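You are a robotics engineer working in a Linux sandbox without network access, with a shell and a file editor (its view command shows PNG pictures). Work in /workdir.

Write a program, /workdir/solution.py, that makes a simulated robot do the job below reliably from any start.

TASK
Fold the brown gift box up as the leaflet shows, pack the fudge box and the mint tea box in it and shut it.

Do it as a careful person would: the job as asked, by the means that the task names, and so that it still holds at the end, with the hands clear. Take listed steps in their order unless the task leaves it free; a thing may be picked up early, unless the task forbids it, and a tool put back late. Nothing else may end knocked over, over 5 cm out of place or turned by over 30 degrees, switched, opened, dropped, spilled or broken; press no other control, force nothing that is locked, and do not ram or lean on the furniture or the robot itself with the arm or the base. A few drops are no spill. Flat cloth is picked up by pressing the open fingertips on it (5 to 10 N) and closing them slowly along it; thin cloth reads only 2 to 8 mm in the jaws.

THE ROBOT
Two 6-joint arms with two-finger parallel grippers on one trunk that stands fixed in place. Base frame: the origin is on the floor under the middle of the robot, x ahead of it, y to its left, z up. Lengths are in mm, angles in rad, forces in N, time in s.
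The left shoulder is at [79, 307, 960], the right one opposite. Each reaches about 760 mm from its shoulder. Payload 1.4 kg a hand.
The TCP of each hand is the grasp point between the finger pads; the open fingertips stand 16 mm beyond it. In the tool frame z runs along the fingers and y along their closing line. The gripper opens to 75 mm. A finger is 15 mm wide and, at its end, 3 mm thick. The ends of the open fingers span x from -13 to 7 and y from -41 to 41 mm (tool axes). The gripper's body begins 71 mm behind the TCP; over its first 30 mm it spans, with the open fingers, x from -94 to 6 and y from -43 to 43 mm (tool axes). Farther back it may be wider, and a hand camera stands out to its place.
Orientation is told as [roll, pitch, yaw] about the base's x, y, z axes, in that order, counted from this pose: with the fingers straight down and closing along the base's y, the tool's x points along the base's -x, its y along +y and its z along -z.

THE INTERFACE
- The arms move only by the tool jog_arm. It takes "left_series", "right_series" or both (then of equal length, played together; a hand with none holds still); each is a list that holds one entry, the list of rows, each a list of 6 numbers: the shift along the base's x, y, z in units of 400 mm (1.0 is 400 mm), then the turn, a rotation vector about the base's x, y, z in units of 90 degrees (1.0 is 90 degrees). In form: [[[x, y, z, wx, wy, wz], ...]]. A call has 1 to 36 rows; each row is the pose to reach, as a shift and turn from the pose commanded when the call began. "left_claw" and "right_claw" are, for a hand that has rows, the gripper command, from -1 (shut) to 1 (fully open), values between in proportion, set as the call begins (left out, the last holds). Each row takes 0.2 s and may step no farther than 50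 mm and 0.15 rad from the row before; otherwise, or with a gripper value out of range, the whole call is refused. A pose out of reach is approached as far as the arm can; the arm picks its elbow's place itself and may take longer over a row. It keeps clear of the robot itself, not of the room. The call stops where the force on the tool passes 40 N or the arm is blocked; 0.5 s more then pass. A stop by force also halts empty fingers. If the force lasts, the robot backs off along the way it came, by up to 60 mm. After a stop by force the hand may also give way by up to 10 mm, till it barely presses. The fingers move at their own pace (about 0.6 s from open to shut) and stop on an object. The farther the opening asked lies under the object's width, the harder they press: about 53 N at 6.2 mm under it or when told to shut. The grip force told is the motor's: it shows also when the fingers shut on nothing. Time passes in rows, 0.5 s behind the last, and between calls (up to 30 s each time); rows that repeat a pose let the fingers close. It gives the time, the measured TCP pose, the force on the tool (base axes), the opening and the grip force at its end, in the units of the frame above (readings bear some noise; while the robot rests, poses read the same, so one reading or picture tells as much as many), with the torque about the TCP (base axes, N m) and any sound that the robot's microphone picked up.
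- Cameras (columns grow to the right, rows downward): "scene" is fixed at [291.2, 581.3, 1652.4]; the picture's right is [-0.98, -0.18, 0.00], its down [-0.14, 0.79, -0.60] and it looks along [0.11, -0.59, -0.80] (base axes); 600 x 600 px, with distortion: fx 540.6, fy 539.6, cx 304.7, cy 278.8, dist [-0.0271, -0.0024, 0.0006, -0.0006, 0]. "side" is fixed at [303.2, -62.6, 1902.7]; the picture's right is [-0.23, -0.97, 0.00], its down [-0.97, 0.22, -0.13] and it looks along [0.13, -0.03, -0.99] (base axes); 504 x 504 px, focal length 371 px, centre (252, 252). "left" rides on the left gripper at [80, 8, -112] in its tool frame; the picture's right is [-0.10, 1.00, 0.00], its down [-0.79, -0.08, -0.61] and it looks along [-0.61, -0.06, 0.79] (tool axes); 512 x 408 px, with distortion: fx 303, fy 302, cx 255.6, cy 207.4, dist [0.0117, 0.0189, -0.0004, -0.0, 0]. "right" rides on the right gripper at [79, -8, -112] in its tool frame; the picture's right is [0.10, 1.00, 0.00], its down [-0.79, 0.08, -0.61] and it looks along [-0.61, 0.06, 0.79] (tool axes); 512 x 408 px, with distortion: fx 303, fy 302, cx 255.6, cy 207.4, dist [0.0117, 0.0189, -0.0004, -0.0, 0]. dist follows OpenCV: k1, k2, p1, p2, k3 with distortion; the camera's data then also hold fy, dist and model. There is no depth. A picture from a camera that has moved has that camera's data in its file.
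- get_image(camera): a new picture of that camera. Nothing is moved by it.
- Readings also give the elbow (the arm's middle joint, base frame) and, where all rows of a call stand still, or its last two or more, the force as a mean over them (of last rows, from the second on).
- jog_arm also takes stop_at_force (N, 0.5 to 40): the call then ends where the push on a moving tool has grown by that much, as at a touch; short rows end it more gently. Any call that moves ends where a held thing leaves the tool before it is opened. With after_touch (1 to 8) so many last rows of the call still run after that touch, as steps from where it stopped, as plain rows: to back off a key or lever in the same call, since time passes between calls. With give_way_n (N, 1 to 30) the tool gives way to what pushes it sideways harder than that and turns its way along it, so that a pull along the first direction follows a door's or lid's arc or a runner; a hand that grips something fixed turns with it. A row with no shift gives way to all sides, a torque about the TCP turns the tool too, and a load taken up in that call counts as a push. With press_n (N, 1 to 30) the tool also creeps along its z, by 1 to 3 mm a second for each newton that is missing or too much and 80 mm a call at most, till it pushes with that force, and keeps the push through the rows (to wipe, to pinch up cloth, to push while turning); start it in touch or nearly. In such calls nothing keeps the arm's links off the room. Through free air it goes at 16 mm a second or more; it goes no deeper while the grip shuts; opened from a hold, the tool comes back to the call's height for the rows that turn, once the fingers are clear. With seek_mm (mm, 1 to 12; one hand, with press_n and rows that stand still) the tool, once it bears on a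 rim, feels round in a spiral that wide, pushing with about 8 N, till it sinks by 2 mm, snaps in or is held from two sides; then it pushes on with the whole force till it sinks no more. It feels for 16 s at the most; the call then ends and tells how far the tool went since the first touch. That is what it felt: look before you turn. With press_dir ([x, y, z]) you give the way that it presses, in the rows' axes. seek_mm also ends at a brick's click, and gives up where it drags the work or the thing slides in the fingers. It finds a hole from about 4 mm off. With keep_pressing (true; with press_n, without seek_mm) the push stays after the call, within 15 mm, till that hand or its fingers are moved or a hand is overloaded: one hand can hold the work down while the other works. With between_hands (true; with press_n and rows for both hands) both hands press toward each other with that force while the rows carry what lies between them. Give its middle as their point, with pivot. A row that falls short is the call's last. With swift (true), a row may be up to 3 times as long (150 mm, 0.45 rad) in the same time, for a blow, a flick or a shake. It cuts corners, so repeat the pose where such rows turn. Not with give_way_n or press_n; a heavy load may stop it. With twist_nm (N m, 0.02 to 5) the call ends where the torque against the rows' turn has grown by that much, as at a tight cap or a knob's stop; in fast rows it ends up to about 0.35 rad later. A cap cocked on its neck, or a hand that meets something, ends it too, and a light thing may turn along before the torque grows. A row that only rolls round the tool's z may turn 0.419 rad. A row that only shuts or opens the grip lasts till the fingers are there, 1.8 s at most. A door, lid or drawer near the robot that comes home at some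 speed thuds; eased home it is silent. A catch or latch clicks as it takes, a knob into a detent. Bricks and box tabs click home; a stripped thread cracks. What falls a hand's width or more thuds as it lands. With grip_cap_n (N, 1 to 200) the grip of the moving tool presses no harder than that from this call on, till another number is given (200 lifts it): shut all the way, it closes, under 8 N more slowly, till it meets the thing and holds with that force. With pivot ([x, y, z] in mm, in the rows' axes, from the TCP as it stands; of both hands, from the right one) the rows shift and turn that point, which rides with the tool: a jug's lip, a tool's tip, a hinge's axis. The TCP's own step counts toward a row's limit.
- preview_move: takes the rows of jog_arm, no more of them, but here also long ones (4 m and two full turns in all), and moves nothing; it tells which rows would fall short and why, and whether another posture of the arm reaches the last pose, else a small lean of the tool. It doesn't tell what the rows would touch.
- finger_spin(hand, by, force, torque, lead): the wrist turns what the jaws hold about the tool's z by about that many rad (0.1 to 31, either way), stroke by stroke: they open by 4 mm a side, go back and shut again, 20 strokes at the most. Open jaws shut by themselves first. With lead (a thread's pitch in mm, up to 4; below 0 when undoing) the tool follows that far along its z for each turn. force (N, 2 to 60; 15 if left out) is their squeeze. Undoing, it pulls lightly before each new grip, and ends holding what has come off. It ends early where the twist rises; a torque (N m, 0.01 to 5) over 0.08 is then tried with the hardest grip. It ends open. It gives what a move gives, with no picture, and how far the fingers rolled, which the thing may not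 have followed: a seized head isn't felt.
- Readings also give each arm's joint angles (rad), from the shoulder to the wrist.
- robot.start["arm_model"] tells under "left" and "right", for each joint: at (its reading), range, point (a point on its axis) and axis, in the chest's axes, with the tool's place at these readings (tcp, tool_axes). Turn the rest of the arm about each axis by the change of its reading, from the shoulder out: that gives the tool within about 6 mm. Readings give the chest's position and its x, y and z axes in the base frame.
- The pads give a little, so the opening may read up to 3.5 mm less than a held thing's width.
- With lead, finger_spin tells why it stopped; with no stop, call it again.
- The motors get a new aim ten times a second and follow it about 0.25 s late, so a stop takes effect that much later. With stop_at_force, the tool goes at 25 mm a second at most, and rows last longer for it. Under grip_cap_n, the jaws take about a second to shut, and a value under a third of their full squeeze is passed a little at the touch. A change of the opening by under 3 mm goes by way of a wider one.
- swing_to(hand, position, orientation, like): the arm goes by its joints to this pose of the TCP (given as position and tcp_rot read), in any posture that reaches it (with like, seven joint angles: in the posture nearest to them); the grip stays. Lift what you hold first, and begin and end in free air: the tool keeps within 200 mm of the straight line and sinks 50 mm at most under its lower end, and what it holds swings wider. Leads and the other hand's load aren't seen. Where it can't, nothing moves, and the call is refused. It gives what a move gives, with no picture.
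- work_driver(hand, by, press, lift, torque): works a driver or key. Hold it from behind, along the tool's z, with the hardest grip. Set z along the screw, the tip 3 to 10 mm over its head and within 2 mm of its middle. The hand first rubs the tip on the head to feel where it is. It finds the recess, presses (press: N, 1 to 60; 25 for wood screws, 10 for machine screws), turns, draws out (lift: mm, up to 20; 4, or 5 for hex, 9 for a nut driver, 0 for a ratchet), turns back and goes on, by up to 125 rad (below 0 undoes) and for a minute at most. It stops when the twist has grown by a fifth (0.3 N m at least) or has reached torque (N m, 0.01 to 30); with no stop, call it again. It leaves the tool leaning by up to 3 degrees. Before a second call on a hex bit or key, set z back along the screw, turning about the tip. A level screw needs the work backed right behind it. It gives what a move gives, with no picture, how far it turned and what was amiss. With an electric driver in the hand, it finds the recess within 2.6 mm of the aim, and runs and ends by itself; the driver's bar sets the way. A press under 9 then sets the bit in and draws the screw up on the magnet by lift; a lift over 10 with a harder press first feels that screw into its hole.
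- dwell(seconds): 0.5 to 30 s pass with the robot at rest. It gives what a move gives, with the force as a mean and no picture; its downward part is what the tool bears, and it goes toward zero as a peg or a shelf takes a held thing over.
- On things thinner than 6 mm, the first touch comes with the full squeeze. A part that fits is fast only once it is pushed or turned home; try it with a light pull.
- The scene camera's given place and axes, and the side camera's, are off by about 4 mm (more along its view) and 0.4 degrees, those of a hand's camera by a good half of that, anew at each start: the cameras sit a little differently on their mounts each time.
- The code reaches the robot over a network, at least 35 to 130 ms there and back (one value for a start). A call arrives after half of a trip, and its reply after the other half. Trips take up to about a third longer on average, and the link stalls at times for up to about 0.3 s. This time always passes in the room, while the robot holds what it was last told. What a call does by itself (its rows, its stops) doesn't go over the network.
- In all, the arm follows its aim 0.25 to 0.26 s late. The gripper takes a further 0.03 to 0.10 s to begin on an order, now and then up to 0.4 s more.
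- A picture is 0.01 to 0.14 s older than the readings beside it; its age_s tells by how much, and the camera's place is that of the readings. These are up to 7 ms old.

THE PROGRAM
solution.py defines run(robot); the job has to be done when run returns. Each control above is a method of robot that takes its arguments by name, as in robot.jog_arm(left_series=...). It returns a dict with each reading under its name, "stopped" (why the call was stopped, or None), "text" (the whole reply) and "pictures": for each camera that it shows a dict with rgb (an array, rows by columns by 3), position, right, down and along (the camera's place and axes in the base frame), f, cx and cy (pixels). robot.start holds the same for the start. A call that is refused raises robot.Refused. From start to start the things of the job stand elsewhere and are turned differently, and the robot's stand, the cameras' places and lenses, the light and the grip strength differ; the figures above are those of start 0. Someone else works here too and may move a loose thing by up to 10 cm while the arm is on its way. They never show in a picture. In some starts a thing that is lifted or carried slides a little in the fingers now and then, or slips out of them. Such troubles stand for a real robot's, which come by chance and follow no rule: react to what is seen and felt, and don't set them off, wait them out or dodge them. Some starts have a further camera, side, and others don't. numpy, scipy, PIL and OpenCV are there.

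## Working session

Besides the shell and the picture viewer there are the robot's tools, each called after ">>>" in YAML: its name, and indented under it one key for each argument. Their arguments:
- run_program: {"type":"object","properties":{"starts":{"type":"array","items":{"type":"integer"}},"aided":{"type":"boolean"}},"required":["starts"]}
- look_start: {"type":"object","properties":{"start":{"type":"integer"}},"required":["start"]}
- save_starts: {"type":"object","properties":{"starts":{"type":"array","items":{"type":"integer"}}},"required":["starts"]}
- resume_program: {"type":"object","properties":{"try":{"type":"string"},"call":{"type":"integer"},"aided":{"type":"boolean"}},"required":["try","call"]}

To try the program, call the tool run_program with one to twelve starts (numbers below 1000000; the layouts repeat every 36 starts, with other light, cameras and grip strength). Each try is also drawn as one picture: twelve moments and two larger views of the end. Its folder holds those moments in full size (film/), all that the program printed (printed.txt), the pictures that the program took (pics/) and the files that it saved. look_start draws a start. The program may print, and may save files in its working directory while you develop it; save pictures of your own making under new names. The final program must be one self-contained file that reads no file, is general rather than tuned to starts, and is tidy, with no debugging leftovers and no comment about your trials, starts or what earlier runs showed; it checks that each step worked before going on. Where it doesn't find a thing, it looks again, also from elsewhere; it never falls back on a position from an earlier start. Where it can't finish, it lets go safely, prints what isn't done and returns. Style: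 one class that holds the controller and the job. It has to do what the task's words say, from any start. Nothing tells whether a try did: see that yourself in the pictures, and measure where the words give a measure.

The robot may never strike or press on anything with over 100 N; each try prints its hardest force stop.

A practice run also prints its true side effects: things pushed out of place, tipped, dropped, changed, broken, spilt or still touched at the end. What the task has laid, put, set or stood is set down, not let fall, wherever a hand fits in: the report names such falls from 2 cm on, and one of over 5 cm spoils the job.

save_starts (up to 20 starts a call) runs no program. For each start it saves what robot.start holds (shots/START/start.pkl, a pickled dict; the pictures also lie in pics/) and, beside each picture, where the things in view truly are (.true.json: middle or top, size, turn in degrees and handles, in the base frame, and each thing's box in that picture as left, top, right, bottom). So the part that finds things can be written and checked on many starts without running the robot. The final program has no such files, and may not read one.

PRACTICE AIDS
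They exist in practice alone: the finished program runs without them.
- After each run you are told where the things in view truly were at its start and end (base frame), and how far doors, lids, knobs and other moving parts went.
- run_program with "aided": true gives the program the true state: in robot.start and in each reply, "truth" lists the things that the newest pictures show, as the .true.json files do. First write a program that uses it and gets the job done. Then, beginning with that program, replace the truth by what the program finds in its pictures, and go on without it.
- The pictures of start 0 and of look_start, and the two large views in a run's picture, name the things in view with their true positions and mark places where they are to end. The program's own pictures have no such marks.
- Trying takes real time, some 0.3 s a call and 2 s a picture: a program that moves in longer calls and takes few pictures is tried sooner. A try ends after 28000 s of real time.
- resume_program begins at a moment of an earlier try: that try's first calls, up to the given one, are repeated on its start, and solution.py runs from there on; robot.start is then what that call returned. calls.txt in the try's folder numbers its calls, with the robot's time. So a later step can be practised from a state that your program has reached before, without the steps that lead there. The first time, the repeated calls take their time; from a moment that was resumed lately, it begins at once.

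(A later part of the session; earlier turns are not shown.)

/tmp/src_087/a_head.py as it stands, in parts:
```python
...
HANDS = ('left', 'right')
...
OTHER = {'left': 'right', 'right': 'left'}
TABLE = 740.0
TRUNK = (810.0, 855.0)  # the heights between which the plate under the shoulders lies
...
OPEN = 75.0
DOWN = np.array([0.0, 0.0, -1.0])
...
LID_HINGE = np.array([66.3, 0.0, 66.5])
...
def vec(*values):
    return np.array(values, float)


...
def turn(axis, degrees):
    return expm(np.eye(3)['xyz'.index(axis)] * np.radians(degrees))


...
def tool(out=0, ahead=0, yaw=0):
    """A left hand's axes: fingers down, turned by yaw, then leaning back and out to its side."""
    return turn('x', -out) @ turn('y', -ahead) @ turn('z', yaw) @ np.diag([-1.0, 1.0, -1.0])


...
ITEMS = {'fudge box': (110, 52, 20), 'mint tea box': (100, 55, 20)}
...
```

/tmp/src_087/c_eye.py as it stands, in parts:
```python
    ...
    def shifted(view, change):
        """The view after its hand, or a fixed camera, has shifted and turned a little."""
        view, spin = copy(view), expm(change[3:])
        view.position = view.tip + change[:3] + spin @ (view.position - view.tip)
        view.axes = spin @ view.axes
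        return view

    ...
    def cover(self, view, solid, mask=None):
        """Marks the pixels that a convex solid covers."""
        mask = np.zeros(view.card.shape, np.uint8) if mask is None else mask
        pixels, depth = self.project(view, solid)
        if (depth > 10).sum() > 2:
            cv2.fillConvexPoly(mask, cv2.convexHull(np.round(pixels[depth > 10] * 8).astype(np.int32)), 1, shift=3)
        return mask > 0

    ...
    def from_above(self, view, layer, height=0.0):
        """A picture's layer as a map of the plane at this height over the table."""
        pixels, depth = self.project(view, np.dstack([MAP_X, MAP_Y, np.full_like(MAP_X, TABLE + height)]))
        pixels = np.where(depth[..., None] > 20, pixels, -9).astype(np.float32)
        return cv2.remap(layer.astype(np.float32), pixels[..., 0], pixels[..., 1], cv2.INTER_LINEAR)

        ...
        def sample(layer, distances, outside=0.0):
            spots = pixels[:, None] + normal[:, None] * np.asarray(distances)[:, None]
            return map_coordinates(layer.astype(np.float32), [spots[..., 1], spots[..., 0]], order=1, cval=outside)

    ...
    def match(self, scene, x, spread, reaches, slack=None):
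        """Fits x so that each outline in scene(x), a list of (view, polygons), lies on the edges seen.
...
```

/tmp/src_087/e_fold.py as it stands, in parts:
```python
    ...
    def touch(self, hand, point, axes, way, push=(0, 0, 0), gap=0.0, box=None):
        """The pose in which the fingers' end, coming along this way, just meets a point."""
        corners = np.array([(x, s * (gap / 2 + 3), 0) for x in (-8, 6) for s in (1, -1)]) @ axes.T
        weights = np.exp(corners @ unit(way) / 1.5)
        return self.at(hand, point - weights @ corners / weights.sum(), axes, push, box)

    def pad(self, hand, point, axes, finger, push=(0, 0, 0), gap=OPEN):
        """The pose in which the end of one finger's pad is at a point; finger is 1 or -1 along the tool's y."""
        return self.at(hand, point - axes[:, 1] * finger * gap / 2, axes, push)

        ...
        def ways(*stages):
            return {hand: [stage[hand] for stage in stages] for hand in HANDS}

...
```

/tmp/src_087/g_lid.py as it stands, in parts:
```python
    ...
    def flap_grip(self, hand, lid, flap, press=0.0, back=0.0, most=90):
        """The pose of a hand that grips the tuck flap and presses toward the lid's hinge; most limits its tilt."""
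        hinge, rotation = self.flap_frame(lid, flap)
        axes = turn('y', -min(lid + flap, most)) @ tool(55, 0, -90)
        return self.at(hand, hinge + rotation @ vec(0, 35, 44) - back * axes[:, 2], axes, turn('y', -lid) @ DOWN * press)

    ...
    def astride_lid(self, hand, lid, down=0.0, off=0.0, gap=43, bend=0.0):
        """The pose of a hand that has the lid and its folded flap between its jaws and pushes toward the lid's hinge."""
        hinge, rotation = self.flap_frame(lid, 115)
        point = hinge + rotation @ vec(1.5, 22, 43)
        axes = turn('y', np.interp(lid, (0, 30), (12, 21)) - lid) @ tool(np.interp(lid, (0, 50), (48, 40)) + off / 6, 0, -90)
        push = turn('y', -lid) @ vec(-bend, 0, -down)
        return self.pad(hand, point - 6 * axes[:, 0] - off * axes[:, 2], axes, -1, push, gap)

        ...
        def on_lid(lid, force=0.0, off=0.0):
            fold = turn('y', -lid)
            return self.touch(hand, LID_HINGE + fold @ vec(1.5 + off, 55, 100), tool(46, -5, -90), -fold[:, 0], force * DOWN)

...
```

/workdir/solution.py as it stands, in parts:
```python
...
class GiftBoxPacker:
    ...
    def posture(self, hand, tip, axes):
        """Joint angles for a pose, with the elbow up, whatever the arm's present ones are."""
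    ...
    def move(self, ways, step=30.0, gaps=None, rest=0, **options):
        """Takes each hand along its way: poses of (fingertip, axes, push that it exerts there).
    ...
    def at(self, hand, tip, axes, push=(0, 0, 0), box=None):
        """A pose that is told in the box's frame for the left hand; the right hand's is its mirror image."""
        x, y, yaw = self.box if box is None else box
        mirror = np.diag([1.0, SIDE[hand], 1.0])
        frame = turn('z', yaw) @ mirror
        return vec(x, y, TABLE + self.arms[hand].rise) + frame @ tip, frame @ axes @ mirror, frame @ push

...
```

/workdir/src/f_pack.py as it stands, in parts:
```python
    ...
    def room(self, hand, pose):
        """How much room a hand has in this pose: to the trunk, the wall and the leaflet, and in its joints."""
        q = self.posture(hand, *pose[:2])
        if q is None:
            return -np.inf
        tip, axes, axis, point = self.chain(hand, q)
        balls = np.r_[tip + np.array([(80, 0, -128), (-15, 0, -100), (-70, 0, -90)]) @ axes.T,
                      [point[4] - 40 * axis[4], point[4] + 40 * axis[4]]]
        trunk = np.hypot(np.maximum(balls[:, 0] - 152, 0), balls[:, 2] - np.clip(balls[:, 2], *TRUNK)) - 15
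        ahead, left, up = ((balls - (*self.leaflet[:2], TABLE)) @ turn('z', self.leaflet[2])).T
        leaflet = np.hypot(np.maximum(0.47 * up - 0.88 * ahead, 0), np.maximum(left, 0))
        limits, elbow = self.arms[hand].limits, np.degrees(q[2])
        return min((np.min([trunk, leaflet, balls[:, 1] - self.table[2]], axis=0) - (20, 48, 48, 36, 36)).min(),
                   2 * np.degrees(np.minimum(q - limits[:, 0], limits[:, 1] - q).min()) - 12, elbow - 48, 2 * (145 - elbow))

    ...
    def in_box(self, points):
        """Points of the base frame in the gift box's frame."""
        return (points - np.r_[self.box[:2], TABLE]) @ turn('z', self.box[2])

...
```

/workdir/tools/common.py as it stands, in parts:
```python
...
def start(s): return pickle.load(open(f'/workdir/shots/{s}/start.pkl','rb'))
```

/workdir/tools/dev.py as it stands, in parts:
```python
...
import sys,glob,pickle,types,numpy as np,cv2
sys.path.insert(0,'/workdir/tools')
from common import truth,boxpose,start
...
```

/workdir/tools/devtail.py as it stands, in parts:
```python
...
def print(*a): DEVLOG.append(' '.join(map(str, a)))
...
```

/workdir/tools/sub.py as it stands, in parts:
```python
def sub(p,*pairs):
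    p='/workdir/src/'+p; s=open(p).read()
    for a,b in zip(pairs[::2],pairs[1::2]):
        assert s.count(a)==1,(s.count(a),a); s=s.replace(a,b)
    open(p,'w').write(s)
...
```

```bash
cd /workdir && sed -i 's/elbow - 48, 2 \* (145 - elbow))/elbow - 48, 4 * (146 - elbow))/' src/f_pack.py && python3 tools/build.py all >/dev/null && python3 /tmp/d5.py 1 2 10 14 16 17 20 22 28 > /tmp/d5_after.txt; cat /tmp/d5_after.txt; cat src/c_eye.py
```

```text
1 f[536 290 -54]->[500 425] D[358  35  25] | m[ 236 -504  -81]->[ 380 -505]
2 f[356 313 -23]->[380 425] m[ 397 -330  -53]->[ 380 -425] D[358  35  25] |
10 f[330 394  41]->[380 425] m[ 400 -264  -23]->[ 380 -425] D[358  35  25] |
14 D[358  35  25] | f[209 333  -4]->[380 425] m[ 247 -374  -35]->[ 380 -425]
16 f[410 310 -37]->[420 425] D[358  35  25] | m[ 272 -233   82]->[ 420 -325]
17 f[323 254 -54]->[380 425] D[358  35  25] | m[ 261 -462  -34]->[ 380 -465]
20 f[450 238 -35]->[460 425] D[358  35  25] | m[ 267 -459  -67]->[ 380 -465]
22 f[509 391  36]->[500 425] D[358  35  25] | m[ 273 -235   61]->[ 420 -325]
28 D[290 110 -85] D[290 110 -46] D[290 110  -8] D[290 110  30] D[355  60  30] | m[ 250 -340  -45]->[ 420 -345]
    # ------------------------------------------------------------------ the cameras

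    def look(self, name):
        """A new picture with its camera's true place, and what its colours say about each pixel."""
        picture = self.robot.get_image(camera=name)['pictures'][name]
        axes = Rotation.from_matrix(np.c_[picture['right'], picture['down'], picture['along']]).as_matrix()
        view = SimpleNamespace(
            name=name, position=np.array(picture['position']), axes=axes, centre=vec(picture['cx'], picture['cy']),
            focal=vec(picture['f'], picture.get('fy', picture['f'])), lens=picture.get('dist', np.zeros(5)))
        if name in HANDS:
            view.joints = self.joints(name)
            tip, axes = self.chain(name, self.motors(name))[:2]
            view.tip, view.tool, _ = self.true_pose(name)
            view.position = view.tip + view.tool @ (axes.T @ (view.position - tip) + self.arms[name].camera_shift)
            view.axes = view.tool @ axes.T @ view.axes
        else:
            view.tip = view.position
            view = self.shifted(view, self.fixed[name])
        red, green, blue = np.log(cv2.GaussianBlur(picture['rgb'].astype(np.float32), (0, 0), 0.7) + 4).transpose(2, 0, 1)
        warm, light, tint = red - blue, (red + green + blue) / 3, green - red
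        view.clear = self.clear_of_arms(view, light.shape)
        if name not in self.tones:
            seen = view.clear & self.draw(view, [self.rectangle(300, 750, -450, 450)], light.shape)
            seen &= light > np.percentile(light[seen], 35) if seen.any() else False
            grey = seen & (warm < np.percentile(warm[seen], 15) + 0.15) if seen.any() else view.clear
            self.tones[name] = [np.median(layer[grey]) for layer in (warm, light, tint)]
        warm, view.light, view.tint = (layer - tone for layer, tone in zip((warm, light, tint), self.tones[name]))
        colour, brown = np.clip(view.light + 2.4, 0, 1), np.clip(warm, 0, 1.1)
        view.items = dict(zip(ITEMS, ((-2 * view.tint - brown) * colour > 0.16, (view.tint + 0.3 * brown) * colour > 0.12)))
        view.warm = warm + 0.55 * np.clip(view.light, -0.9, 0)
        lit = view.clear & (view.light > -1.15)
        view.card = np.clip((view.warm - 0.22) / 0.14, -1, 1) * lit
        return view

    @staticmethod
    def shifted(view, change):
        """The view after its hand, or a fixed camera, has shifted and turned a little."""
        view, spin = copy(view), expm(change[3:])
        view.position = view.tip + change[:3] + spin @ (view.position - view.tip)
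        view.axes = spin @ view.axes
        return view

    @staticmethod
    def project(view, points):
        """Pixels of points, and their depths."""
        seen = (points - view.position) @ view.axes
        depth = seen[..., 2]
        flat = seen[..., :2] / np.maximum(depth, 5)[..., None]
        square = np.minimum((flat ** 2).sum(-1, keepdims=True), 1.5)
        flat = flat * (1 + square * (view.lens[0] + square * view.lens[1]))
        return flat * view.focal + view.centre, depth

    @staticmethod
    def rectangle(x0, x1, y0, y1):
        return np.array([(x0, y0, TABLE), (x1, y0, TABLE), (x1, y1, TABLE), (x0, y1, TABLE)], float)

    def draw(self, view, polygons, shape=None):
        """The pixels that these polygons cover."""
        mask = np.zeros(view.card.shape if shape is None else shape, np.uint8)
        for polygon in polygons:
            if np.linalg.norm(polygon[2] - polygon[0]) > 400:
                polygon = np.linspace(polygon, np.roll(polygon, -1, 0), 20, False, axis=1).reshape(-1, 3)
            pixels, depth = self.project(view, polygon)
            if (depth > 10).sum() > 2:
                cv2.fillPoly(mask, [np.round(pixels[depth > 10] * 8).astype(np.int32)], 1, shift=3)
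        return mask > 0

    def cover(self, view, solid, mask=None):
        """Marks the pixels that a convex solid covers."""
        mask = np.zeros(view.card.shape, np.uint8) if mask is None else mask
        pixels, depth = self.project(view, solid)
        if (depth > 10).sum() > 2:
            cv2.fillConvexPoly(mask, cv2.convexHull(np.round(pixels[depth > 10] * 8).astype(np.int32)), 1, shift=3)
        return mask > 0

    def clear_of_arms(self, view, shape):
        """The pixels that the robot's trunk, arms and fingers leave free."""
        mask = np.zeros(shape, np.uint8)
        self.cover(view, np.array([(x, y, z) for x in (-120, 25, 152) for y in range(-450, 451, 60) for z in TRUNK]), mask)
        for hand in HANDS:
            tip, axes, _ = self.true_pose(hand)
            _, _, axis, point = self.chain(hand, self.joints(hand))
            solids = [np.r_[FINGER * (1, 0, 1), FINGER][[0, 1, 2, k, 6, 7, 8, 9, k + 7, 13]] * (1, s, 1)
                      + (0, s * self.gap(hand) / 2, 0) for s in (1, -1) for k in (2, 3, 4, 5)]
            solids.append(np.array([(x, y, z) for x in (-94, 6) for y in (-46, 46) for z in (-85, -115)]))
            for solid in solids:
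                self.cover(view, tip + solid @ axes.T, mask)
            if hand == view.name:
                continue
            wrist, camera = tip + axes @ vec(-44, 0, -125), tip + axes @ vec(80, 0, -128)
            elbow = point[2] + 55 * unit(np.cross(point[3] - point[2], axis[2]) * np.sign(axis[2] @ np.cross(
                point[2] - point[1], point[3] - point[2])))
            for start, end, radius in ((point[0], point[1], 60), (point[1], point[2], 48), (point[2], elbow, 52),
                                       (elbow, point[3], 42), (point[3], wrist, 42), (wrist, camera, 12),
                                       (camera, camera, 26), (point[4], point[4] + 40 * SIDE[hand] * axis[4], 42)):
                for pixel, depth in zip(*self.project(view, np.linspace(start, end, 10))):
                    if depth > radius:
                        cv2.circle(mask, tuple(map(int, pixel)), int(view.focal[0] * radius / depth), 1, -1)
        return cv2.dilate(mask, np.ones((11, 11) if view.name in HANDS else (5, 5))) == 0

    def from_above(self, view, layer, height=0.0):
        """A picture's layer as a map of the plane at this height over the table."""
        pixels, depth = self.project(view, np.dstack([MAP_X, MAP_Y, np.full_like(MAP_X, TABLE + height)]))
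        pixels = np.where(depth[..., None] > 20, pixels, -9).astype(np.float32)
        return cv2.remap(layer.astype(np.float32), pixels[..., 0], pixels[..., 1], cv2.INTER_LINEAR)

    @staticmethod
    def search(evidence, outlines, margin, yaws):
        """The x, y and yaw at which a shape, with a margin of something else round it, fits a map best."""
        half = int(max(np.abs(outline).max() for outline in outlines) * 1.1 / CELL) + margin + 2
        best = -np.inf, None
        for yaw in yaws:
            inside = np.zeros((2 * half + 1,) * 2, np.uint8)
            for outline in outlines:
                cells = (outline[:, :2] @ turn('z', yaw)[:2, :2].T)[:, ::-1] / CELL + half
                cv2.fillPoly(inside, [np.round(cells * 8).astype(np.int32)], 1, shift=3)
            around = cv2.dilate(inside, np.ones((2 * margin + 1,) * 2)) - inside
            kernel = (inside / inside.sum() - around / max(around.sum(), 1)).astype(np.float32) / 2
            score = cv2.filter2D(evidence.astype(np.float32), -1, kernel, borderType=cv2.BORDER_CONSTANT)
            cell = np.unravel_index(score.argmax(), score.shape)
            if score[cell] > best[0]:
                best = score[cell], vec(MAP_X[cell], MAP_Y[cell], yaw)
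        return best

    @staticmethod
    def climb(score, x, steps, rounds=4):
        """Pattern search for the best score, with steps that halve."""
        best = score(x)
        for steps in (np.diag(steps) / 2 ** k for k in range(rounds)):
            for _ in range(12):
                before = best
                for step in np.r_[steps, -steps]:
                    value = score(x + step)
                    if value > best:
                        best, x = value, x + step
                if best == before:
                    break
        return x

    def find_edges(self, view, polygons, reach):
        """Points along the polygons' outline, and how far off the edge of card lies from each."""
        corners = np.vstack(polygons)
        offsets = np.cumsum([0] + [len(polygon) for polygon in polygons])
        following = np.concatenate([np.roll(np.arange(a, b), -1) for a, b in zip(offsets, offsets[1:])])
        counts = (np.linalg.norm(corners[following] - corners, axis=1) // 6).astype(int)
        first = np.repeat(np.arange(len(corners)), counts)
        share = np.concatenate([(np.arange(n) + 0.5) / n for n in counts if n])[:, None]
        blend = np.zeros((len(first), len(corners)))
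        np.put_along_axis(blend, np.c_[first, following[first]], np.c_[1 - share, share], 1)
        pixels, depth = self.project(view, blend @ corners)
        along = self.project(view, blend @ corners + 0.01 * (corners[following] - corners)[first])[0] - pixels
        normal = along[:, ::-1] * (1, -1) / (np.linalg.norm(along, axis=1, keepdims=True) + 1e-9)

        def sample(layer, distances, outside=0.0):
            spots = pixels[:, None] + normal[:, None] * np.asarray(distances)[:, None]
            return map_coordinates(layer.astype(np.float32), [spots[..., 1], spots[..., 0]], order=1, cval=outside)

        covered = self.draw(view, polygons)
        normal *= np.sign(sample(covered, [-2.5]) - sample(covered, [2.5]))
        keep = (depth > 40) & (sample(covered, [2.5, 5]).max(1) < 0.1) & (sample(view.clear, [-4, 0, 4]).min(1) > 0.9)
        blend, pixels, normal = blend[keep], pixels[keep], normal[keep]
        distances = np.arange(-reach - 3, reach + 3.1, 0.5)
        card, warm, light, clear = (sample(layer, distances) for layer in (view.card, view.warm, view.light, view.clear))
        inner, outer = slice(4, -8), slice(8, -4)
        score = (np.minimum(warm[:, inner], 0.5) - np.maximum(warm[:, outer], 0)) * 3
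        score += np.clip(light[:, inner] - light[:, outer], 0, 0.6) * 1.5
        score *= (card[:, :-12] > 0.2) & (card[:, 12:] < 0.1) & (clear[:, :-12] > 0.9) & (clear[:, 12:] > 0.9)
        distances = distances[6:-6]
        peak = score.max(1, keepdims=True, initial=0)
        weight = np.clip(score - 0.6 * peak, 0, None) * (np.abs(distances - distances[score.argmax(1)][:, None]) < 2)
        offset = (weight * distances).sum(1) / (weight.sum(1) + 1e-9)
        return blend, normal, (pixels * normal).sum(1) + offset, peak[:, 0] > 0.35

    def match(self, scene, x, spread, reaches, slack=None):
        """Fits x so that each outline in scene(x), a list of (view, polygons), lies on the edges seen.

        Gives x, what the pictures tell about it (inverse covariance) and the share of the outline found.
        """
        count = len(x)
        slack = [1e-3] * len(scene(x)) if slack is None else slack
        prior = np.diag(np.r_[spread, np.repeat(slack, 2)] ** -2.0)
        start, change = x, np.zeros(len(prior))
        for reach in reaches:
            edges = [self.find_edges(view, polygons, reach) for view, polygons in scene(x)]
            found = np.concatenate([edge[3] for edge in edges])

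            def misses(x):
                return np.concatenate([(self.project(view, blend @ np.vstack(polygons))[0] * normal).sum(1) - target
                                       for (view, polygons), (blend, normal, target, _) in zip(scene(x), edges)])

            miss = misses(x)
            slope = np.zeros((len(miss), len(prior)))
            slope[:, :count] = np.array([(misses(x + step) - miss) / step.sum() for step in np.diag(spread) / 100]).T
            rows = np.cumsum([0] + [len(edge[3]) for edge in edges])
            for i, edge in enumerate(edges):
                slope[rows[i]:rows[i + 1], count + 2 * i:count + 2 * i + 2] = edge[1]
            miss = miss - slope[:, :count] @ change[:count]
            for i in range(6):
                weight = 0.3 * found / (1 + ((miss + slope @ change) / max(reach / (2 + i), 0.7)) ** 2)
                told = slope.T @ (slope * weight[:, None])
                change = -np.linalg.solve(told + prior, slope.T @ (weight * miss))
            x = start + change[:count]
        hits = found & (np.abs(miss + slope @ change) < 1.5)
        return x, told[:count, :count], hits.sum() / (len(hits) + 15)

    # ------------------------------------------------------------------ the things on the table

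    def panels(self, box=None, angles=None, level=1.5):
        """The outlines of the box's panels in the base frame; level is the depth within the card."""
        x, y, yaw = self.box if box is None else box
        angles = {**self.angles, **(angles or {})}
        frames, outlines = {None: (turn('z', yaw), vec(x, y, TABLE + 1.5))}, []
        for name, (parent, point, axis, outline) in PANELS.items():
            rotation, shift = frames[parent]
            fold, point = expm(vec(*axis, 0) * np.radians(angles[name])), vec(*point, 0)
            frames[name] = rotation, shift = rotation @ fold, shift + rotation @ (point - fold @ point)
            outlines.append(np.c_[outline, np.full(len(outline), level - 1.5)] @ rotation.T + shift)
        return outlines

    def find_blank(self, views):
        """Finds the flat blank and gives how sure that is."""
        weights = [0.4 if view.name in HANDS else 1.0 for view in views]
        maps = [weight * self.from_above(view, view.card * (view.warm < 0.66)) for weight, view in zip(weights, views)]
        evidence = sum(maps) / np.maximum(sum(np.abs(layer) for layer in maps), 0.4)
        flat = [np.array(panel[3], float) for panel in PANELS.values()]
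        score, box = self.search(evidence, flat, 4, np.arange(-180, 180, 5))
        self.box, _, _ = self.match(lambda box: [(view, self.panels(box, level=3)) for view in views], box,
                                    vec(20, 20, 5), (8, 5, 3, 3), [30 if view.name in HANDS else 3 for view in views])
        return score

    def align_fixed(self, views):
        """Sets each fixed camera so that it sees the flat blank where it is taken to be."""
        flat = self.panels(level=3)
        for view in views:
            change, _, support = self.match(lambda x: [(self.shifted(view, x), flat)], np.zeros(6),
                                            vec(5, 5, 5, 0.008, 0.008, 0.008), (8, 5, 3, 3))
            if support > 0.3:
                self.fixed[view.name] = self.fixed[view.name] + change

    def learn_errors(self, view, sightings):
        """Learns from a hand's picture of the flat blank how its readings are off. Gives whether it fitted."""
        arm, flat = self.arms[view.name], self.panels(level=3)
        _, _, jacobian, effect = self.error_model(view.name, view.joints)
        play = jacobian @ jacobian.T * np.radians(0.2) ** 2 + np.diag(vec(0.5, 0.5, 0.5, 0.002, 0.002, 0.002) ** 2)
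        doubt = effect @ arm.doubt @ effect.T + play
        spread, change = np.sqrt(np.diag(doubt)), np.zeros(6)
        if spread[3:].max() > 0.015:
            def overlap(x):
                inside = self.draw(self.shifted(view, x), flat)
                return 2 * view.card[inside].sum() - view.card[cv2.dilate(np.uint8(inside), np.ones((21, 21))) > 0].sum()

            change = self.climb(overlap, change, spread, 3)
        change, told, support = self.match(lambda x: [(self.shifted(view, x), flat)], change, 2 * spread, (14, 8, 5, 3, 3))
        if support < 0.6:
            return False
        sightings.append((effect, effect @ arm.errors + change, np.linalg.solve(np.eye(6) + told @ play, told)))
        trust = np.ones(len(sightings))
        for _ in range(8):
            arm.doubt = np.linalg.inv(np.diag(HIDDEN ** -2.0) + sum(
                share * effect.T @ weight @ effect for share, (effect, _, weight) in zip(trust, sightings)))
            arm.errors = arm.doubt @ sum(
                share * effect.T @ weight @ seen for share, (effect, seen, weight) in zip(trust, sightings))
            trust = [1 / (1 + (seen - effect @ arm.errors) @ weight @ (seen - effect @ arm.errors) / 15)
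                     for effect, seen, weight in sightings]
        return trust[-1] > 0.3

    def learn_fingertips(self, hand, views):
        """Finds where the camera sits against the open fingertips, from their corners in its pictures."""
        view, arm = views[-1], self.arms[hand]
        light = np.percentile([other.light for other in views], 70, axis=0).astype(np.float32)
        corners = np.array([(APEX[0], s * (self.gap(hand) / 2 + APEX[1]), 0) for s in (1, -1)]) @ view.tool.T + view.tip
        seen = []
        for x, y in self.project(view, corners)[0].astype(int):
            window = cv2.resize(np.exp(light[y - 22:y + 22, x - 22:x + 22]), None, fx=4, fy=4, interpolation=cv2.INTER_CUBIC)
            dark = window < (np.median(window[:30]) + np.percentile(window[-30:], 10)) / 2
            labels = cv2.connectedComponents(np.uint8(dark))[1]
            rows, columns = np.nonzero(labels == np.bincount(labels[-1], labels[-1] > 0).argmax())
            top = rows < rows.min() + 8
            seen.append(vec(columns[top].mean(), rows[top].mean()) / 4 + (x - 22.375, y - 22.375))

        def miss(shift):
            return (self.project(view, corners - view.tool @ shift)[0] - seen).ravel()

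        slope = np.array([miss(step) - miss(np.zeros(3)) for step in np.eye(3)]).T
        shift = -np.linalg.solve(slope.T @ slope + 0.1 * np.eye(3), slope.T @ miss(np.zeros(3)))
        if np.abs(shift).max() < 7 and np.abs(miss(shift)).max() < 2.5:
            arm.camera_shift = arm.camera_shift + shift
            arm.errors[15:18] -= shift

    def map_room(self, views):
        """Finds the table's edges, and the left front corner and the turn of the leaflet that stands on it."""
        seen = [self.from_above(view, view.clear) > 0.99 for view in views]
        grey = sum(self.from_above(view, (view.card < -0.3) * 2.0 - 1) * mask for view, mask in zip(views, seen))
        grey = np.clip(grey / np.maximum(sum(seen), 1), -0.6, 0.6) - 0.05
        grey[self.footprint(self.panels(), 10)] = 0.5

        def best_run(profile):
            total = np.r_[0, np.cumsum(profile)]
            return np.unravel_index(np.triu(total[None] - total[:, None]).argmax(), (len(total),) * 2)

        front, back = best_run(grey[:, np.abs(MAP_Y[0]) < 350].sum(1))
        right, left = best_run(grey[front:front + int(350 / CELL)].sum(0))
        self.table = MAP_X[front, 0], MAP_X[back - 1, 0], MAP_Y[0, right], MAP_Y[0, left - 1]

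        rises, counts = np.zeros_like(MAP_X), np.zeros_like(MAP_X)
        for view in views:
            paper = self.from_above(view, view.light + 0.5 * view.warm)
            usable = self.from_above(view, view.clear & (view.card < 0.7)) > 0.99
            usable = usable[:-3] & usable[3:]
            rises[1:-2] += (np.clip(paper[3:] - paper[:-3], 0, 0.35) - 0.12) * usable
            counts[1:-2] += usable
        rises = np.where(MAP_X > self.table[0] + 250, rises / (counts + 0.5), -0.1)
        rises[self.footprint(self.panels(), 0)] = -0.1
        strip = np.array([(-4, LEAFLET[0] / 2), (4, LEAFLET[0] / 2), (4, -LEAFLET[0] / 2), (-4, -LEAFLET[0] / 2)])
        _, (x, y, yaw) = self.search(rises, [strip], 0, np.arange(-35, 35, 1.5))
        self.leaflet = vec(x - sin(yaw) * LEAFLET[0] / 2, y + cos(yaw) * LEAFLET[0] / 2, yaw)

    @staticmethod
    def footprint(polygons, margin):
        """The map's cells under these polygons or within the margin of them."""
        mask = np.zeros(MAP_X.shape, np.uint8)
        for polygon in polygons:
            cells = (polygon[:, 1::-1] - (MAP_Y[0, 0], MAP_X[0, 0])) / CELL
            cv2.fillPoly(mask, [np.round(cells * 8).astype(np.int32)], 1, shift=3)
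        return cv2.distanceTransform(1 - mask, cv2.DIST_L2, 3) * CELL <= margin

    def leaflet_faces(self):
        """The leaflet's foot and its leaning board."""
        width, depth, height = LEAFLET
        foot = np.array([(0, 0, 0), (depth, 0, 0), (depth, -width, 0), (0, -width, 0)])
        board = np.array([(0, 0, 0), (0.53 * height, 0, height), (0.53 * height, -width, height), (0, -width, 0)])
        return [face @ turn('z', self.leaflet[2]).T + (*self.leaflet[:2], TABLE) for face in (foot, board)]

    def look_at_table(self, names=None):
        """Pictures in which only what has the bare table behind it counts."""
        views = [self.look(name) for name in names or (*HANDS, *self.fixed)]
        for view in views:
            size = np.ones((13, 13) if view.name in HANDS else (5, 5))
            bare = self.draw(view, [self.rectangle(*self.table)]) & ~self.draw(view, self.leaflet_faces())
            view.clear &= cv2.erode(np.uint8(bare), size) > 0
            view.card = view.card * view.clear * (view.tint > -0.45)
        return views

    def measure(self, *hinges, by=None, views=None, wide=False):
        """Measures where the box stands, as one hand sees it if that is named, and the angles of these hinges.

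        Gives the share of the box's outline that was found.
        """
        views = views or self.look_at_table()

        def outlines(x):
            return self.panels(x[:3], dict(zip(hinges, x[3:])))

        def overlap(x):
            polygons = outlines(x)
            return sum(view.card[self.draw(view, polygons)].sum() / (3 if view.name in HANDS else 1) for view in views)

        x = np.r_[self.box, [self.angles[name] for name in hinges]]
        if wide:
            seeds = [x + np.r_[dx, dy, yaw, np.zeros(len(hinges))] for yaw in (-30, -15, 0, 15, 30)
                     for dx in range(-120, 121, 30) for dy in range(-120, 121, 30)]
            x = max(seeds, key=overlap)
        x = self.climb(overlap, x, np.r_[16, 16, 4, [16] * len(hinges)], 3)
        x, _, support = self.match(lambda x: [(view, polygons) for polygons in [outlines(x)] for view in views], x,
                                   np.r_[5, 5, 2, [6] * len(hinges)], (5, 3, 3),
                                   [0.5 if view.name == by else 3.0 if view.name in HANDS else 0.7 for view in views])
        self.box = x[:3]
        self.angles.update(zip(hinges, x[3:]))
        return support

    def shows(self, views, name, instead):
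        """How far the pictures speak for a hinge's supposed angle (1) or for another one instead (-1)."""
        supposed, other = self.panels(), self.panels(angles={name: instead})
        votes = np.concatenate([((self.draw(view, supposed) * 1.0 - self.draw(view, other)) * view.card).ravel()
                                / (3 if view.name in HANDS else 1) for view in views])
        return votes.sum() / (np.abs(votes).sum() + 30)

    @staticmethod
    def item_corners(name, place, height=0.0):
        return (CORNERS * ITEMS[name]) @ turn('z', place[2]).T + (*place[:2], TABLE + height)

    def spot_item(self, name, views):
        """Where on the table a small box lies in these pictures, or None."""
        maps = [cv2.morphologyEx(self.from_above(view, view.items[name] & view.clear, 15), cv2.MORPH_CLOSE, np.ones((5, 5)))
                for view in views]
        seen = sum(self.from_above(view, view.clear, 15) for view in views)
        evidence = (2 * np.clip(1.5 * sum(maps) / np.maximum(seen, 0.7), 0, 1) - 1) * np.minimum(seen, 1)
        evidence[~self.footprint([self.rectangle(*self.table)], 20)] = -1
        outline = (CORNERS * ITEMS[name])[[0, 2, 6, 4]]
        score, place = self.search(evidence, [outline], 3, np.arange(-90, 90, 6))
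        return place if score > 0.4 else None

    def fit_item(self, name, view, corners, x, steps):
        """Fits x so that the solid corners(x) covers a small box in a picture. Also gives how well it does."""
        pixels = cv2.morphologyEx(np.uint8(view.items[name] & view.clear), cv2.MORPH_OPEN, np.ones((3, 3)))
        labels = cv2.connectedComponents(cv2.dilate(pixels, np.ones((15, 15))))[1] * pixels
        votes = np.bincount(labels[self.cover(view, corners(x))], minlength=2)[1:]
        if votes.max() < 100:
            return x, 0.0
        blob = cv2.findNonZero(np.uint8(np.isin(labels, 1 + np.flatnonzero(votes > 0.1 * votes.max()))))
        shape = cv2.fillConvexPoly(np.zeros_like(pixels), cv2.convexHull(blob), 1) > 0
        known = view.clear & (shape | (view.light < 0.35))
        evidence = (2.0 * shape - 1) * known
        x = self.climb(lambda x: evidence[self.cover(view, corners(x))].sum(), x, steps, 5)
        model = self.cover(view, corners(x))
        return x, (model & shape & known).sum() / ((model | shape) & known).sum()
```

```bash
cd /workdir && python3 tools/final.py && awk 'length>120 {print FILENAME": "FNR": "length": "$0}' solution.py
```

```text
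1701 lines, longest 134 , over 125: 11
solution.py: 58: 122: SPOTS = [(0, 190), (0, -190), (95, 130), (95, -130), (-95, 130), (-95, -130), (190, 115), (190, -115), (200, 0), (-90, 0)]
solution.py: 387: 122:         red, green, blue = np.log(cv2.GaussianBlur(picture['rgb'].astype(np.float32), (0, 0), 0.7) + 4).transpose(2, 0, 1)
solution.py: 397: 124:         view.items = dict(zip(ITEMS, ((-2 * view.tint - brown) * colour > 0.16, (view.tint + 0.3 * brown) * colour > 0.12)))
solution.py: 447: 123:         self.cover(view, np.array([(x, y, z) for x in (-120, 25, 152) for y in range(-450, 451, 60) for z in TRUNK]), mask)
solution.py: 531: 121:         card, warm, light, clear = (sample(layer, distances) for layer in (view.card, view.warm, view.light, view.clear))
solution.py: 618: 121:                 return 2 * view.card[inside].sum() - view.card[cv2.dilate(np.uint8(inside), np.ones((21, 21))) > 0].sum()
solution.py: 621: 123:         change, told, support = self.match(lambda x: [(self.shifted(view, x), flat)], change, 2 * spread, (14, 8, 5, 3, 3))
solution.py: 642: 125:             window = cv2.resize(np.exp(light[y - 22:y + 22, x - 22:x + 22]), None, fx=4, fy=4, interpolation=cv2.INTER_CUBIC)
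solution.py: 752: 124:         maps = [cv2.morphologyEx(self.from_above(view, view.items[name] & view.clear, 15), cv2.MORPH_CLOSE, np.ones((5, 5)))
solution.py: 789: 122:             ways[hand] = [(tip, axes, np.zeros(3)), (np.maximum(tip, (0, -np.inf, TABLE + 100)), axes, np.zeros(3)), goal]
solution.py: 899: 134:             stages.append({hand: (tip, axes, push + 0.4 * force * (tip - start[hand][0]) / (np.linalg.norm(tip - start[hand][0]) + 1))
solution.py: 933: 123:                 self.move({hand: [pose(angle, 0, 4), pose(angle - 6, 0, 2), pose(angle - 12, 8), pose(angle - 25, above)]},
solution.py: 965: 123:         self.move({'right': [pose(angle, False) for angle in (120, 100, 80, 70)] + [pose(70, False, (0, 0, 70))]}, step=15)
solution.py: 1025: 127:             return self.at(hand, vec(64, 100, 1.5) + turn('y', -wall) @ vec(37, 0, 48) - axes[:, 2] * back, axes, press * DOWN)
solution.py: 1065: 121:         """A point on the inner wall's outside, and the way into the card there; roll is the turn from the outer wall."""
solution.py: 1088: 133:         self.move({hand: [pose(74, angle, 58 - angle / 5, 0.5 + angle / 60) for angle in (25, 40, 55, 70, 85, 98)]}, step=10, rest=1)
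solution.py: 1098: 124:             return self.pad(hand, point + (15, 0, 0) - (back + np.interp(roll, (30, 100), (3, 0))) * way, axes, -1, gap=gap)
solution.py: 1110: 126:             self.move({hand: [pose(90, roll - 12, out + 4, gap), pose(90, roll, out, gap)]}, step=8, gaps={hand: gap}, rest=1)
solution.py: 1153: 124:                    2 * np.degrees(np.minimum(q - limits[:, 0], limits[:, 1] - q).min()) - 12, elbow - 48, 4 * (146 - elbow))
solution.py: 1193: 130:         return self.angles['left inner wall'] > 90 and (np.abs(self.in_box(np.r_[self.items[name][:2], 0])[:2]) < (64, 100)).all()
solution.py: 1280: 123:         off = next((off for off in range(14, -15, -4) if self.posture(hand, *pose(slant, off + 4, 45)[:2]) is not None), 0)
solution.py: 1317: 121:         return self.at(hand, hinge + rotation @ vec(0, 35, 44) - back * axes[:, 2], axes, turn('y', -lid) @ DOWN * press)
solution.py: 1351: 127:         self.move({hand: [self.flap_grip(hand, angle, flap, 3, 0, most) for angle in np.linspace(lid, -10 - lid, 5)]}, step=12)
solution.py: 1367: 124:         """Bends the tuck flap in the grip as far as the wrist goes, presses it on with the upper finger and stays there."""
solution.py: 1380: 131:         self.move({hand: [self.flap_grip(hand, *angles, 5) for angles in np.linspace(start, (-4, most + 10), 6)]}, step=12, rest=8)
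solution.py: 1395: 121:         """The pose of a hand that has the lid and its folded flap between its jaws and pushes toward the lid's hinge."""
solution.py: 1398: 125:         axes = turn('y', np.interp(lid, (0, 30), (12, 21)) - lid) @ tool(np.interp(lid, (0, 50), (48, 40)) + off / 6, 0, -90)
solution.py: 1409: 131:             self.move({hand: self.astride_lid(hand, 0, down, gap=gap), other: (tip, axes, share * push)}, gaps={hand: gap}, rest=1)
solution.py: 1410: 130:         self.move({other: [(tip - back * axes[:, 2], turn('y', ease) @ axes, np.zeros(3)) for back, ease in ((25, 6), (90, 30))]},
solution.py: 1435: 125:             return self.touch(hand, LID_HINGE + fold @ vec(1.5 + off, 55, 100), tool(46, -5, -90), -fold[:, 0], force * DOWN)
solution.py: 1438: 126:         self.move({hand: [self.at(hand, (-15, 170, 180), tool(46, -5, -90)), on_lid(62, off=25), on_lid(62)]}, gaps={hand: 0})
solution.py: 1506: 126:         return [pose for a, b in zip([self.box] + way, way) for pose in np.linspace(a, b, int(abs(b[2] - a[2]) / 45) + 2)[1:]]
solution.py: 1697: 121:         print('Not done: ' + ', '.join(step[0] for step in steps) + '.' if steps else 'The gift box is packed and shut.')
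```

```bash
cd /workdir && cp solution.py /tmp/sol_before_tidy.py && python3 - <<'E'
import sys; sys.path.insert(0,'/workdir/tools')
from sub import *
sub('a_head.py',"(190, 115), (190, -115), (200, 0), (-90, 0)]","(190, 115), (190, -115),\n         (200, 0), (-90, 0)]")
sub('c_eye.py',
"""        red, green, blue = np.log(cv2.GaussianBlur(picture['rgb'].astype(np.float32), (0, 0), 0.7) + 4).transpose(2, 0, 1)
""","""        smooth = cv2.GaussianBlur(picture['rgb'].astype(np.float32), (0, 0), 0.7)
        red, green, blue = np.log(smooth + 4).transpose(2, 0, 1)
""",
"""        view.items = dict(zip(ITEMS, ((-2 * view.tint - brown) * colour > 0.16, (view.tint + 0.3 * brown) * colour > 0.12)))
""","""        view.items = {'fudge box': (-2 * view.tint - brown) * colour > 0.16,
                      'mint tea box': (view.tint + 0.3 * brown) * colour > 0.12}
""",
"""        self.cover(view, np.array([(x, y, z) for x in (-120, 25, 152) for y in range(-450, 451, 60) for z in TRUNK]), mask)
""","""        trunk = np.array([(x, y, z) for x in (-120, 25, 152) for y in range(-450, 451, 60) for z in TRUNK])
        self.cover(view, trunk, mask)
""",
"""        card, warm, light, clear = (sample(layer, distances) for layer in (view.card, view.warm, view.light, view.clear))
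""","""        card, warm, light, clear = (sample(layer, distances)
                                    for layer in (view.card, view.warm, view.light, view.clear))
""",
"""                return 2 * view.card[inside].sum() - view.card[cv2.dilate(np.uint8(inside), np.ones((21, 21))) > 0].sum()
""","""                around = cv2.dilate(np.uint8(inside), np.ones((21, 21))) > 0
                return 2 * view.card[inside].sum() - view.card[around].sum()
""",
"""self.match(lambda x: [(self.shifted(view, x), flat)], change, 2 * spread, (14, 8, 5, 3, 3))
""","""self.match(lambda x: [(self.shifted(view, x), flat)], change, 2 * spread,
                                           (14, 8, 5, 3, 3))
""",
"""            window = cv2.resize(np.exp(light[y - 22:y + 22, x - 22:x + 22]), None, fx=4, fy=4, interpolation=cv2.INTER_CUBIC)
""","""            window = np.exp(light[y - 22:y + 22, x - 22:x + 22])
            window = cv2.resize(window, None, fx=4, fy=4, interpolation=cv2.INTER_CUBIC)
""",
"""        maps = [cv2.morphologyEx(self.from_above(view, view.items[name] & view.clear, 15), cv2.MORPH_CLOSE, np.ones((5, 5)))
                for view in views]
""","""        maps = [self.from_above(view, view.items[name] & view.clear, 15) for view in views]
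        maps = [cv2.morphologyEx(layer, cv2.MORPH_CLOSE, np.ones((5, 5))) for layer in maps]
""")
sub('d_prep.py',"""            ways[hand] = [(tip, axes, np.zeros(3)), (np.maximum(tip, (0, -np.inf, TABLE + 100)), axes, np.zeros(3)), goal]
""","""            raised = np.maximum(tip, (0, -np.inf, TABLE + 100))
            ways[hand] = [(tip, axes, np.zeros(3)), (raised, axes, np.zeros(3)), goal]
""")
sub('e_fold.py',"""            stages.append({hand: (tip, axes, push + 0.4 * force * (tip - start[hand][0]) / (np.linalg.norm(tip - start[hand][0]) + 1))
                           for hand, (tip, axes, push) in stage.items()})
""","""            shifts = {hand: stage[hand][0] - start[hand][0] for hand in HANDS}
            stages.append({hand: (tip, axes, push + 0.4 * force * shifts[hand] / (np.linalg.norm(shifts[hand]) + 1))
                           for hand, (tip, axes, push) in stage.items()})
""",
"""                self.move({hand: [pose(angle, 0, 4), pose(angle - 6, 0, 2), pose(angle - 12, 8), pose(angle - 25, above)]},
                          step=15, gaps={hand: OPEN}, grip_cap_n=200)
""","""                way = [pose(angle, 0, 4), pose(angle - 6, 0, 2), pose(angle - 12, 8), pose(angle - 25, above)]
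                self.move({hand: way}, step=15, gaps={hand: OPEN}, grip_cap_n=200)
""",
"""        self.move({'right': [pose(angle, False) for angle in (120, 100, 80, 70)] + [pose(70, False, (0, 0, 70))]}, step=15)
""","""        self.move({'right': [pose(angle, False) for angle in (120, 100, 80, 70)] + [pose(70, False, (0, 0, 70))]},
                  step=15)
""",
"""            return self.at(hand, vec(64, 100, 1.5) + turn('y', -wall) @ vec(37, 0, 48) - axes[:, 2] * back, axes, press * DOWN)
""","""            point = vec(64, 100, 1.5) + turn('y', -wall) @ vec(37, 0, 48)
            return self.at(hand, point - axes[:, 2] * back, axes, press * DOWN)
""",
'''"""A point on the inner wall's outside, and the way into the card there; roll is the turn from the outer wall."""''',
'''"""A point on the inner wall's outside and the way into the card there; roll is its turn from the outer wall."""''',
"""        self.move({hand: [pose(74, angle, 58 - angle / 5, 0.5 + angle / 60) for angle in (25, 40, 55, 70, 85, 98)]}, step=10, rest=1)
""","""        self.move({hand: [pose(74, angle, 58 - angle / 5, 0.5 + angle / 60) for angle in (25, 40, 55, 70, 85, 98)]},
                  step=10, rest=1)
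""",
"""            return self.pad(hand, point + (15, 0, 0) - (back + np.interp(roll, (30, 100), (3, 0))) * way, axes, -1, gap=gap)
""","""            off = back + np.interp(roll, (30, 100), (3, 0))
            return self.pad(hand, point + (15, 0, 0) - off * way, axes, -1, gap=gap)
""",
"""            self.move({hand: [pose(90, roll - 12, out + 4, gap), pose(90, roll, out, gap)]}, step=8, gaps={hand: gap}, rest=1)
""","""            self.move({hand: [pose(90, roll - 12, out + 4, gap), pose(90, roll, out, gap)]},
                      step=8, gaps={hand: gap}, rest=1)
""")
sub('f_pack.py',"""                   2 * np.degrees(np.minimum(q - limits[:, 0], limits[:, 1] - q).min()) - 12, elbow - 48, 4 * (146 - elbow))
""","""                   2 * np.degrees(np.minimum(q - limits[:, 0], limits[:, 1] - q).min()) - 12,
                   elbow - 48, 4 * (146 - elbow))
""",
"""        return self.angles['left inner wall'] > 90 and (np.abs(self.in_box(np.r_[self.items[name][:2], 0])[:2]) < (64, 100)).all()
""","""        middle = self.in_box(np.r_[self.items[name][:2], 0])[:2]
        return self.angles['left inner wall'] > 90 and (np.abs(middle) < (64, 100)).all()
""",
"""        off = next((off for off in range(14, -15, -4) if self.posture(hand, *pose(slant, off + 4, 45)[:2]) is not None), 0)
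""","""        reachable = (off for off in range(14, -15, -4) if self.posture(hand, *pose(slant, off + 4, 45)[:2]) is not None)
        off = next(reachable, 0)
""")
sub('g_lid.py',"""        return self.at(hand, hinge + rotation @ vec(0, 35, 44) - back * axes[:, 2], axes, turn('y', -lid) @ DOWN * press)
""","""        point = hinge + rotation @ vec(0, 35, 44)
        return self.at(hand, point - back * axes[:, 2], axes, turn('y', -lid) @ DOWN * press)
""",
"""        self.move({hand: [self.flap_grip(hand, angle, flap, 3, 0, most) for angle in np.linspace(lid, -10 - lid, 5)]}, step=12)
""","""        self.move({hand: [self.flap_grip(hand, angle, flap, 3, 0, most) for angle in np.linspace(lid, -10 - lid, 5)]},
                  step=12)
""",
'''"""Bends the tuck flap in the grip as far as the wrist goes, presses it on with the upper finger and stays there."""''',
'''"""Bends the tuck flap in the grip as far as the wrist goes, then presses it on with the upper finger."""''',
"""        self.move({hand: [self.flap_grip(hand, *angles, 5) for angles in np.linspace(start, (-4, most + 10), 6)]}, step=12, rest=8)
""","""        self.move({hand: [self.flap_grip(hand, *angles, 5) for angles in np.linspace(start, (-4, most + 10), 6)]},
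                  step=12, rest=8)
""",
'''"""The pose of a hand that has the lid and its folded flap between its jaws and pushes toward the lid's hinge."""''',
'''"""The pose of a hand that has the lid and its folded flap between its jaws and pushes toward the hinge."""''',
"""        axes = turn('y', np.interp(lid, (0, 30), (12, 21)) - lid) @ tool(np.interp(lid, (0, 50), (48, 40)) + off / 6, 0, -90)
""","""        out = np.interp(lid, (0, 50), (48, 40)) + off / 6
        axes = turn('y', np.interp(lid, (0, 30), (12, 21)) - lid) @ tool(out, 0, -90)
""",
"""            self.move({hand: self.astride_lid(hand, 0, down, gap=gap), other: (tip, axes, share * push)}, gaps={hand: gap}, rest=1)
""","""            self.move({hand: self.astride_lid(hand, 0, down, gap=gap), other: (tip, axes, share * push)},
                      gaps={hand: gap}, rest=1)
""",
"""        self.move({other: [(tip - back * axes[:, 2], turn('y', ease) @ axes, np.zeros(3)) for back, ease in ((25, 6), (90, 30))]},
                  step=12)
""","""        away = [(tip - back * axes[:, 2], turn('y', ease) @ axes, np.zeros(3)) for back, ease in ((25, 6), (90, 30))]
        self.move({other: away}, step=12)
""",
"""            return self.touch(hand, LID_HINGE + fold @ vec(1.5 + off, 55, 100), tool(46, -5, -90), -fold[:, 0], force * DOWN)

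        other = OTHER[hand]
        self.move({hand: [self.at(hand, (-15, 170, 180), tool(46, -5, -90)), on_lid(62, off=25), on_lid(62)]}, gaps={hand: 0})
""","""            return self.touch(hand, LID_HINGE + fold @ vec(1.5 + off, 55, 100), axes, -fold[:, 0], force * DOWN)

        other, axes = OTHER[hand], tool(46, -5, -90)
        self.move({hand: [self.at(hand, (-15, 170, 180), axes), on_lid(62, off=25), on_lid(62)]}, gaps={hand: 0})
""")
sub('h_job.py',"""        return [pose for a, b in zip([self.box] + way, way) for pose in np.linspace(a, b, int(abs(b[2] - a[2]) / 45) + 2)[1:]]
""","""        return [pose for a, b in zip([self.box] + way, way)
                for pose in np.linspace(a, b, int(abs(b[2] - a[2]) / 45) + 2)[1:]]
""",
"""        print('Not done: ' + ', '.join(step[0] for step in steps) + '.' if steps else 'The gift box is packed and shut.')
""","""        undone = ', '.join(step[0] for step in steps)
        print(f'Not done: {undone}.' if undone else 'The gift box is packed and shut.')
""")
E
python3 tools/final.py && awk 'length>120 {print FILENAME": "FNR": "length": "$0}' solution.py; cat tools/devtail.py | head -120; cat exp/all.py
```

```text
1726 lines, longest 120 , over 125: 0

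# ======== development harness
import pickle, base64, traceback, zlib
np.set_printoptions(suppress=True, precision=1, linewidth=200)
import builtins
DEVLOG = []
def print(*a): DEVLOG.append(' '.join(map(str, a)))
class Tap:
    def __init__(s, robot, n=0):
        s.r = robot; s.Refused = robot.Refused; s.start = robot.start; s.n = n; s.log = []; s.truth = {}; s.note(robot.start); s.job = None
    def note(s, rep):
        for t in rep.get('truth') or []: s.truth[t['name'].replace('brown gift box ', '')] = t
    def __getattr__(s, name):
        def call(**kw):
            rep = getattr(s.r, name)(**kw); s.n += 1; s.note(rep)
            slim = dict(rep); slim['pictures'] = {k: {a: b for a, b in p.items() if a != 'rgb'} for k, p in (rep.get('pictures') or {}).items()}
            s.log.append((s.n, name, kw, slim, s.job.state() if name == 'get_image' else None))
            if name != 'get_image':
                extra = [l for l in rep['text'].split('\n') if l.strip() and not any(k in l for k in ('time_s', '_position', 'tcp_rot', 'ft_force', '_moment', 'finger_gap', 'gripper_force', 'joint angles', '_elbow', 'joints allow', 'chest ', 'stops so far', 'mean', 'head pan'))]
                if extra: print(f'   #{s.n} NOTE', str(extra)[:300])
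            return rep
        return call
def short(n): return ''.join(w[0].upper() if w in HANDS else w[:2] for w in n.split())
class Dev(GiftBoxPacker):
    failures = 0; load = None; marks = {}; unsure = False; clicks = 0; fine = 0; only = ''
    def state(s): return pickle.dumps({k: v for k, v in s.__dict__.items() if k not in ('robot', 'reading', 'views', 'troubles')} | {'reading': {k: v for k, v in s.reading.items() if k not in ('pictures', 'truth', 'arm_model')}})
    def mark(s, name):
        s.marks[name] = (s.robot.n, s.state(), dict(s.robot.truth)); print(f'== {name} call {s.robot.n} t={s.reading["time_s"]:.0f}', s.true())
    def true(s):
        T = s.robot.truth; b = T.get('brown gift box')
        return ' '.join(f"{short(n)}={t['now']:.{s.fine}f}" for n, t in sorted(T.items()) if 'now' in t and abs(t['now']) > 1.5 and re.search(s.only, n)) + (f" box{[int(x) for x in b['centre']]}{b['yaw'] + 90:.0f}/{b['tilt']}" if b else '')
    def say(s, tag='', hands=HANDS):
        out = []
        for h in hands:
            tip, R, _ = s.true_pose(h); t2, R2, _ = s.true_pose(h, s.arms[h].aim); m = turn('z', -s.box[2]) * vec(1, SIDE[h], 1)[:, None]
            out.append(f"{h[0].upper()}{s.place_of(h).round().astype(int)} e{(m @ (tip - t2)).round().astype(int)} a{np.degrees(np.linalg.norm(logm(R @ R2.T))):.0f} F{(m @ s.reading[h + '_ft_force']).round().astype(int)} g{s.gap(h):.1f}")
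        print(f'#{s.robot.n}', tag, ' '.join(out), '|', s.true())
    def trace(s, tag): s.say(tag, [h for h in HANDS if s.arms[h].push[2] > -10 and s.place_of(h)[1] < 290] or HANDS)
    def measure(s, *hinges, **kw):
        b = s.box.copy(); sup = GiftBoxPacker.measure(s, *hinges, **kw)
        print(f'#{s.robot.n} EST {sup:.2f} {s.box} d{s.box - b}', ' '.join(f'{short(n)}={s.angles[n]:.0f}' for n in hinges), '|', s.true()); return sup
    est = measure
    def shows(s, views, name, instead):
        v = GiftBoxPacker.shows(s, views, name, instead); t = s.robot.truth.get(name, {}).get('now')
        print(f'#{s.robot.n} SHOWS {name} {v:.2f} true {t}')
        if t is not None and (v < (0.4 if name == 'lid' else -0.45)) != (abs(t - instead) < abs(t - s.angles[name])): SUMMARY.append(f'(shows {short(name)} {v:.2f} true {t:.0f})')
        return v if t is None or not TRUTH_CHECKS else 1.0 if abs(t - instead) > abs(t - s.angles[name]) else -1.0
    def items_true(s): return ' '.join(f"{n[0]}{[int(x) for x in t['centre']]}{t['yaw']:.0f}/{t['tilt']}" for n in ITEMS for t in [s.robot.truth.get(n)] if t)
    def attempt(s, what, step, *a):
        def logged(*a):
            try: step(*a)
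            except Exception as e:
                where = '<'.join([f.name for f in traceback.extract_tb(e.__traceback__) if f.name not in ('logged', 'move', 'play')][::-1][:3])
                SUMMARY.append(f'[{s.index} #{s.robot.n} {where}: {str(e)[:90]}]'); s.say('FAIL ' + where); s.fails += 1
                if s.fails >= MAX_FAILS: raise SystemError('enough')
                raise
        s.index = [st[0] for st in s.steps()].index(what); s.mark(str(s.index)); print('   ', what, s.items_true())
        return GiftBoxPacker.attempt(s, what, logged, *a)
    fails = 0
    def run_from(s, first, last=99):
        for st in s.steps()[first:last]:
            if not s.attempt(*st): return SUMMARY.append('GAVE UP')
        s.mark('end'); SUMMARY.append('DONE')
    def snap(s, *names):
        for n in names: s.robot.get_image(camera=n) if n in HANDS or n in s.fixed else None
SUMMARY = []; VERBOSE = False; TRUTH_CHECKS = False; MAX_FAILS = 5
def run(robot):
    if RESUME:
        n, st, T = pickle.loads(zlib.decompress(base64.b64decode(RESUME[min(RESUME, key=lambda t: abs(t - robot.start['time_s']))])))
        g = Dev.__new__(Dev); g.__dict__.update(pickle.loads(st)); g.robot = Tap(robot, n); g.robot.truth = T | g.robot.truth
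    else:
        g = Dev(Tap(robot))
    g.robot.job = g; g.troubles = RuntimeError, ValueError, IndexError, cv2.error, robot.Refused
    for a in g.arms.values(): a.__dict__.setdefault('rise', 0.0); a.__dict__.setdefault('bears', np.zeros(3))
    try: experiment(g)
    except Exception as e: print(traceback.format_exc()[-700:]); g.say('died'); SUMMARY.append('DIED ' + repr(e)[:80])
    finally:
        open('dev.txt', 'w').write('\n'.join(DEVLOG)); builtins.print('\n'.join(DEVLOG) if VERBOSE else ' '.join(SUMMARY))
        pickle.dump(dict(log=g.robot.log, marks=g.marks, end=g.state()), open('log.pkl', 'wb'))
def experiment(g):
    g.run_from(0)
```

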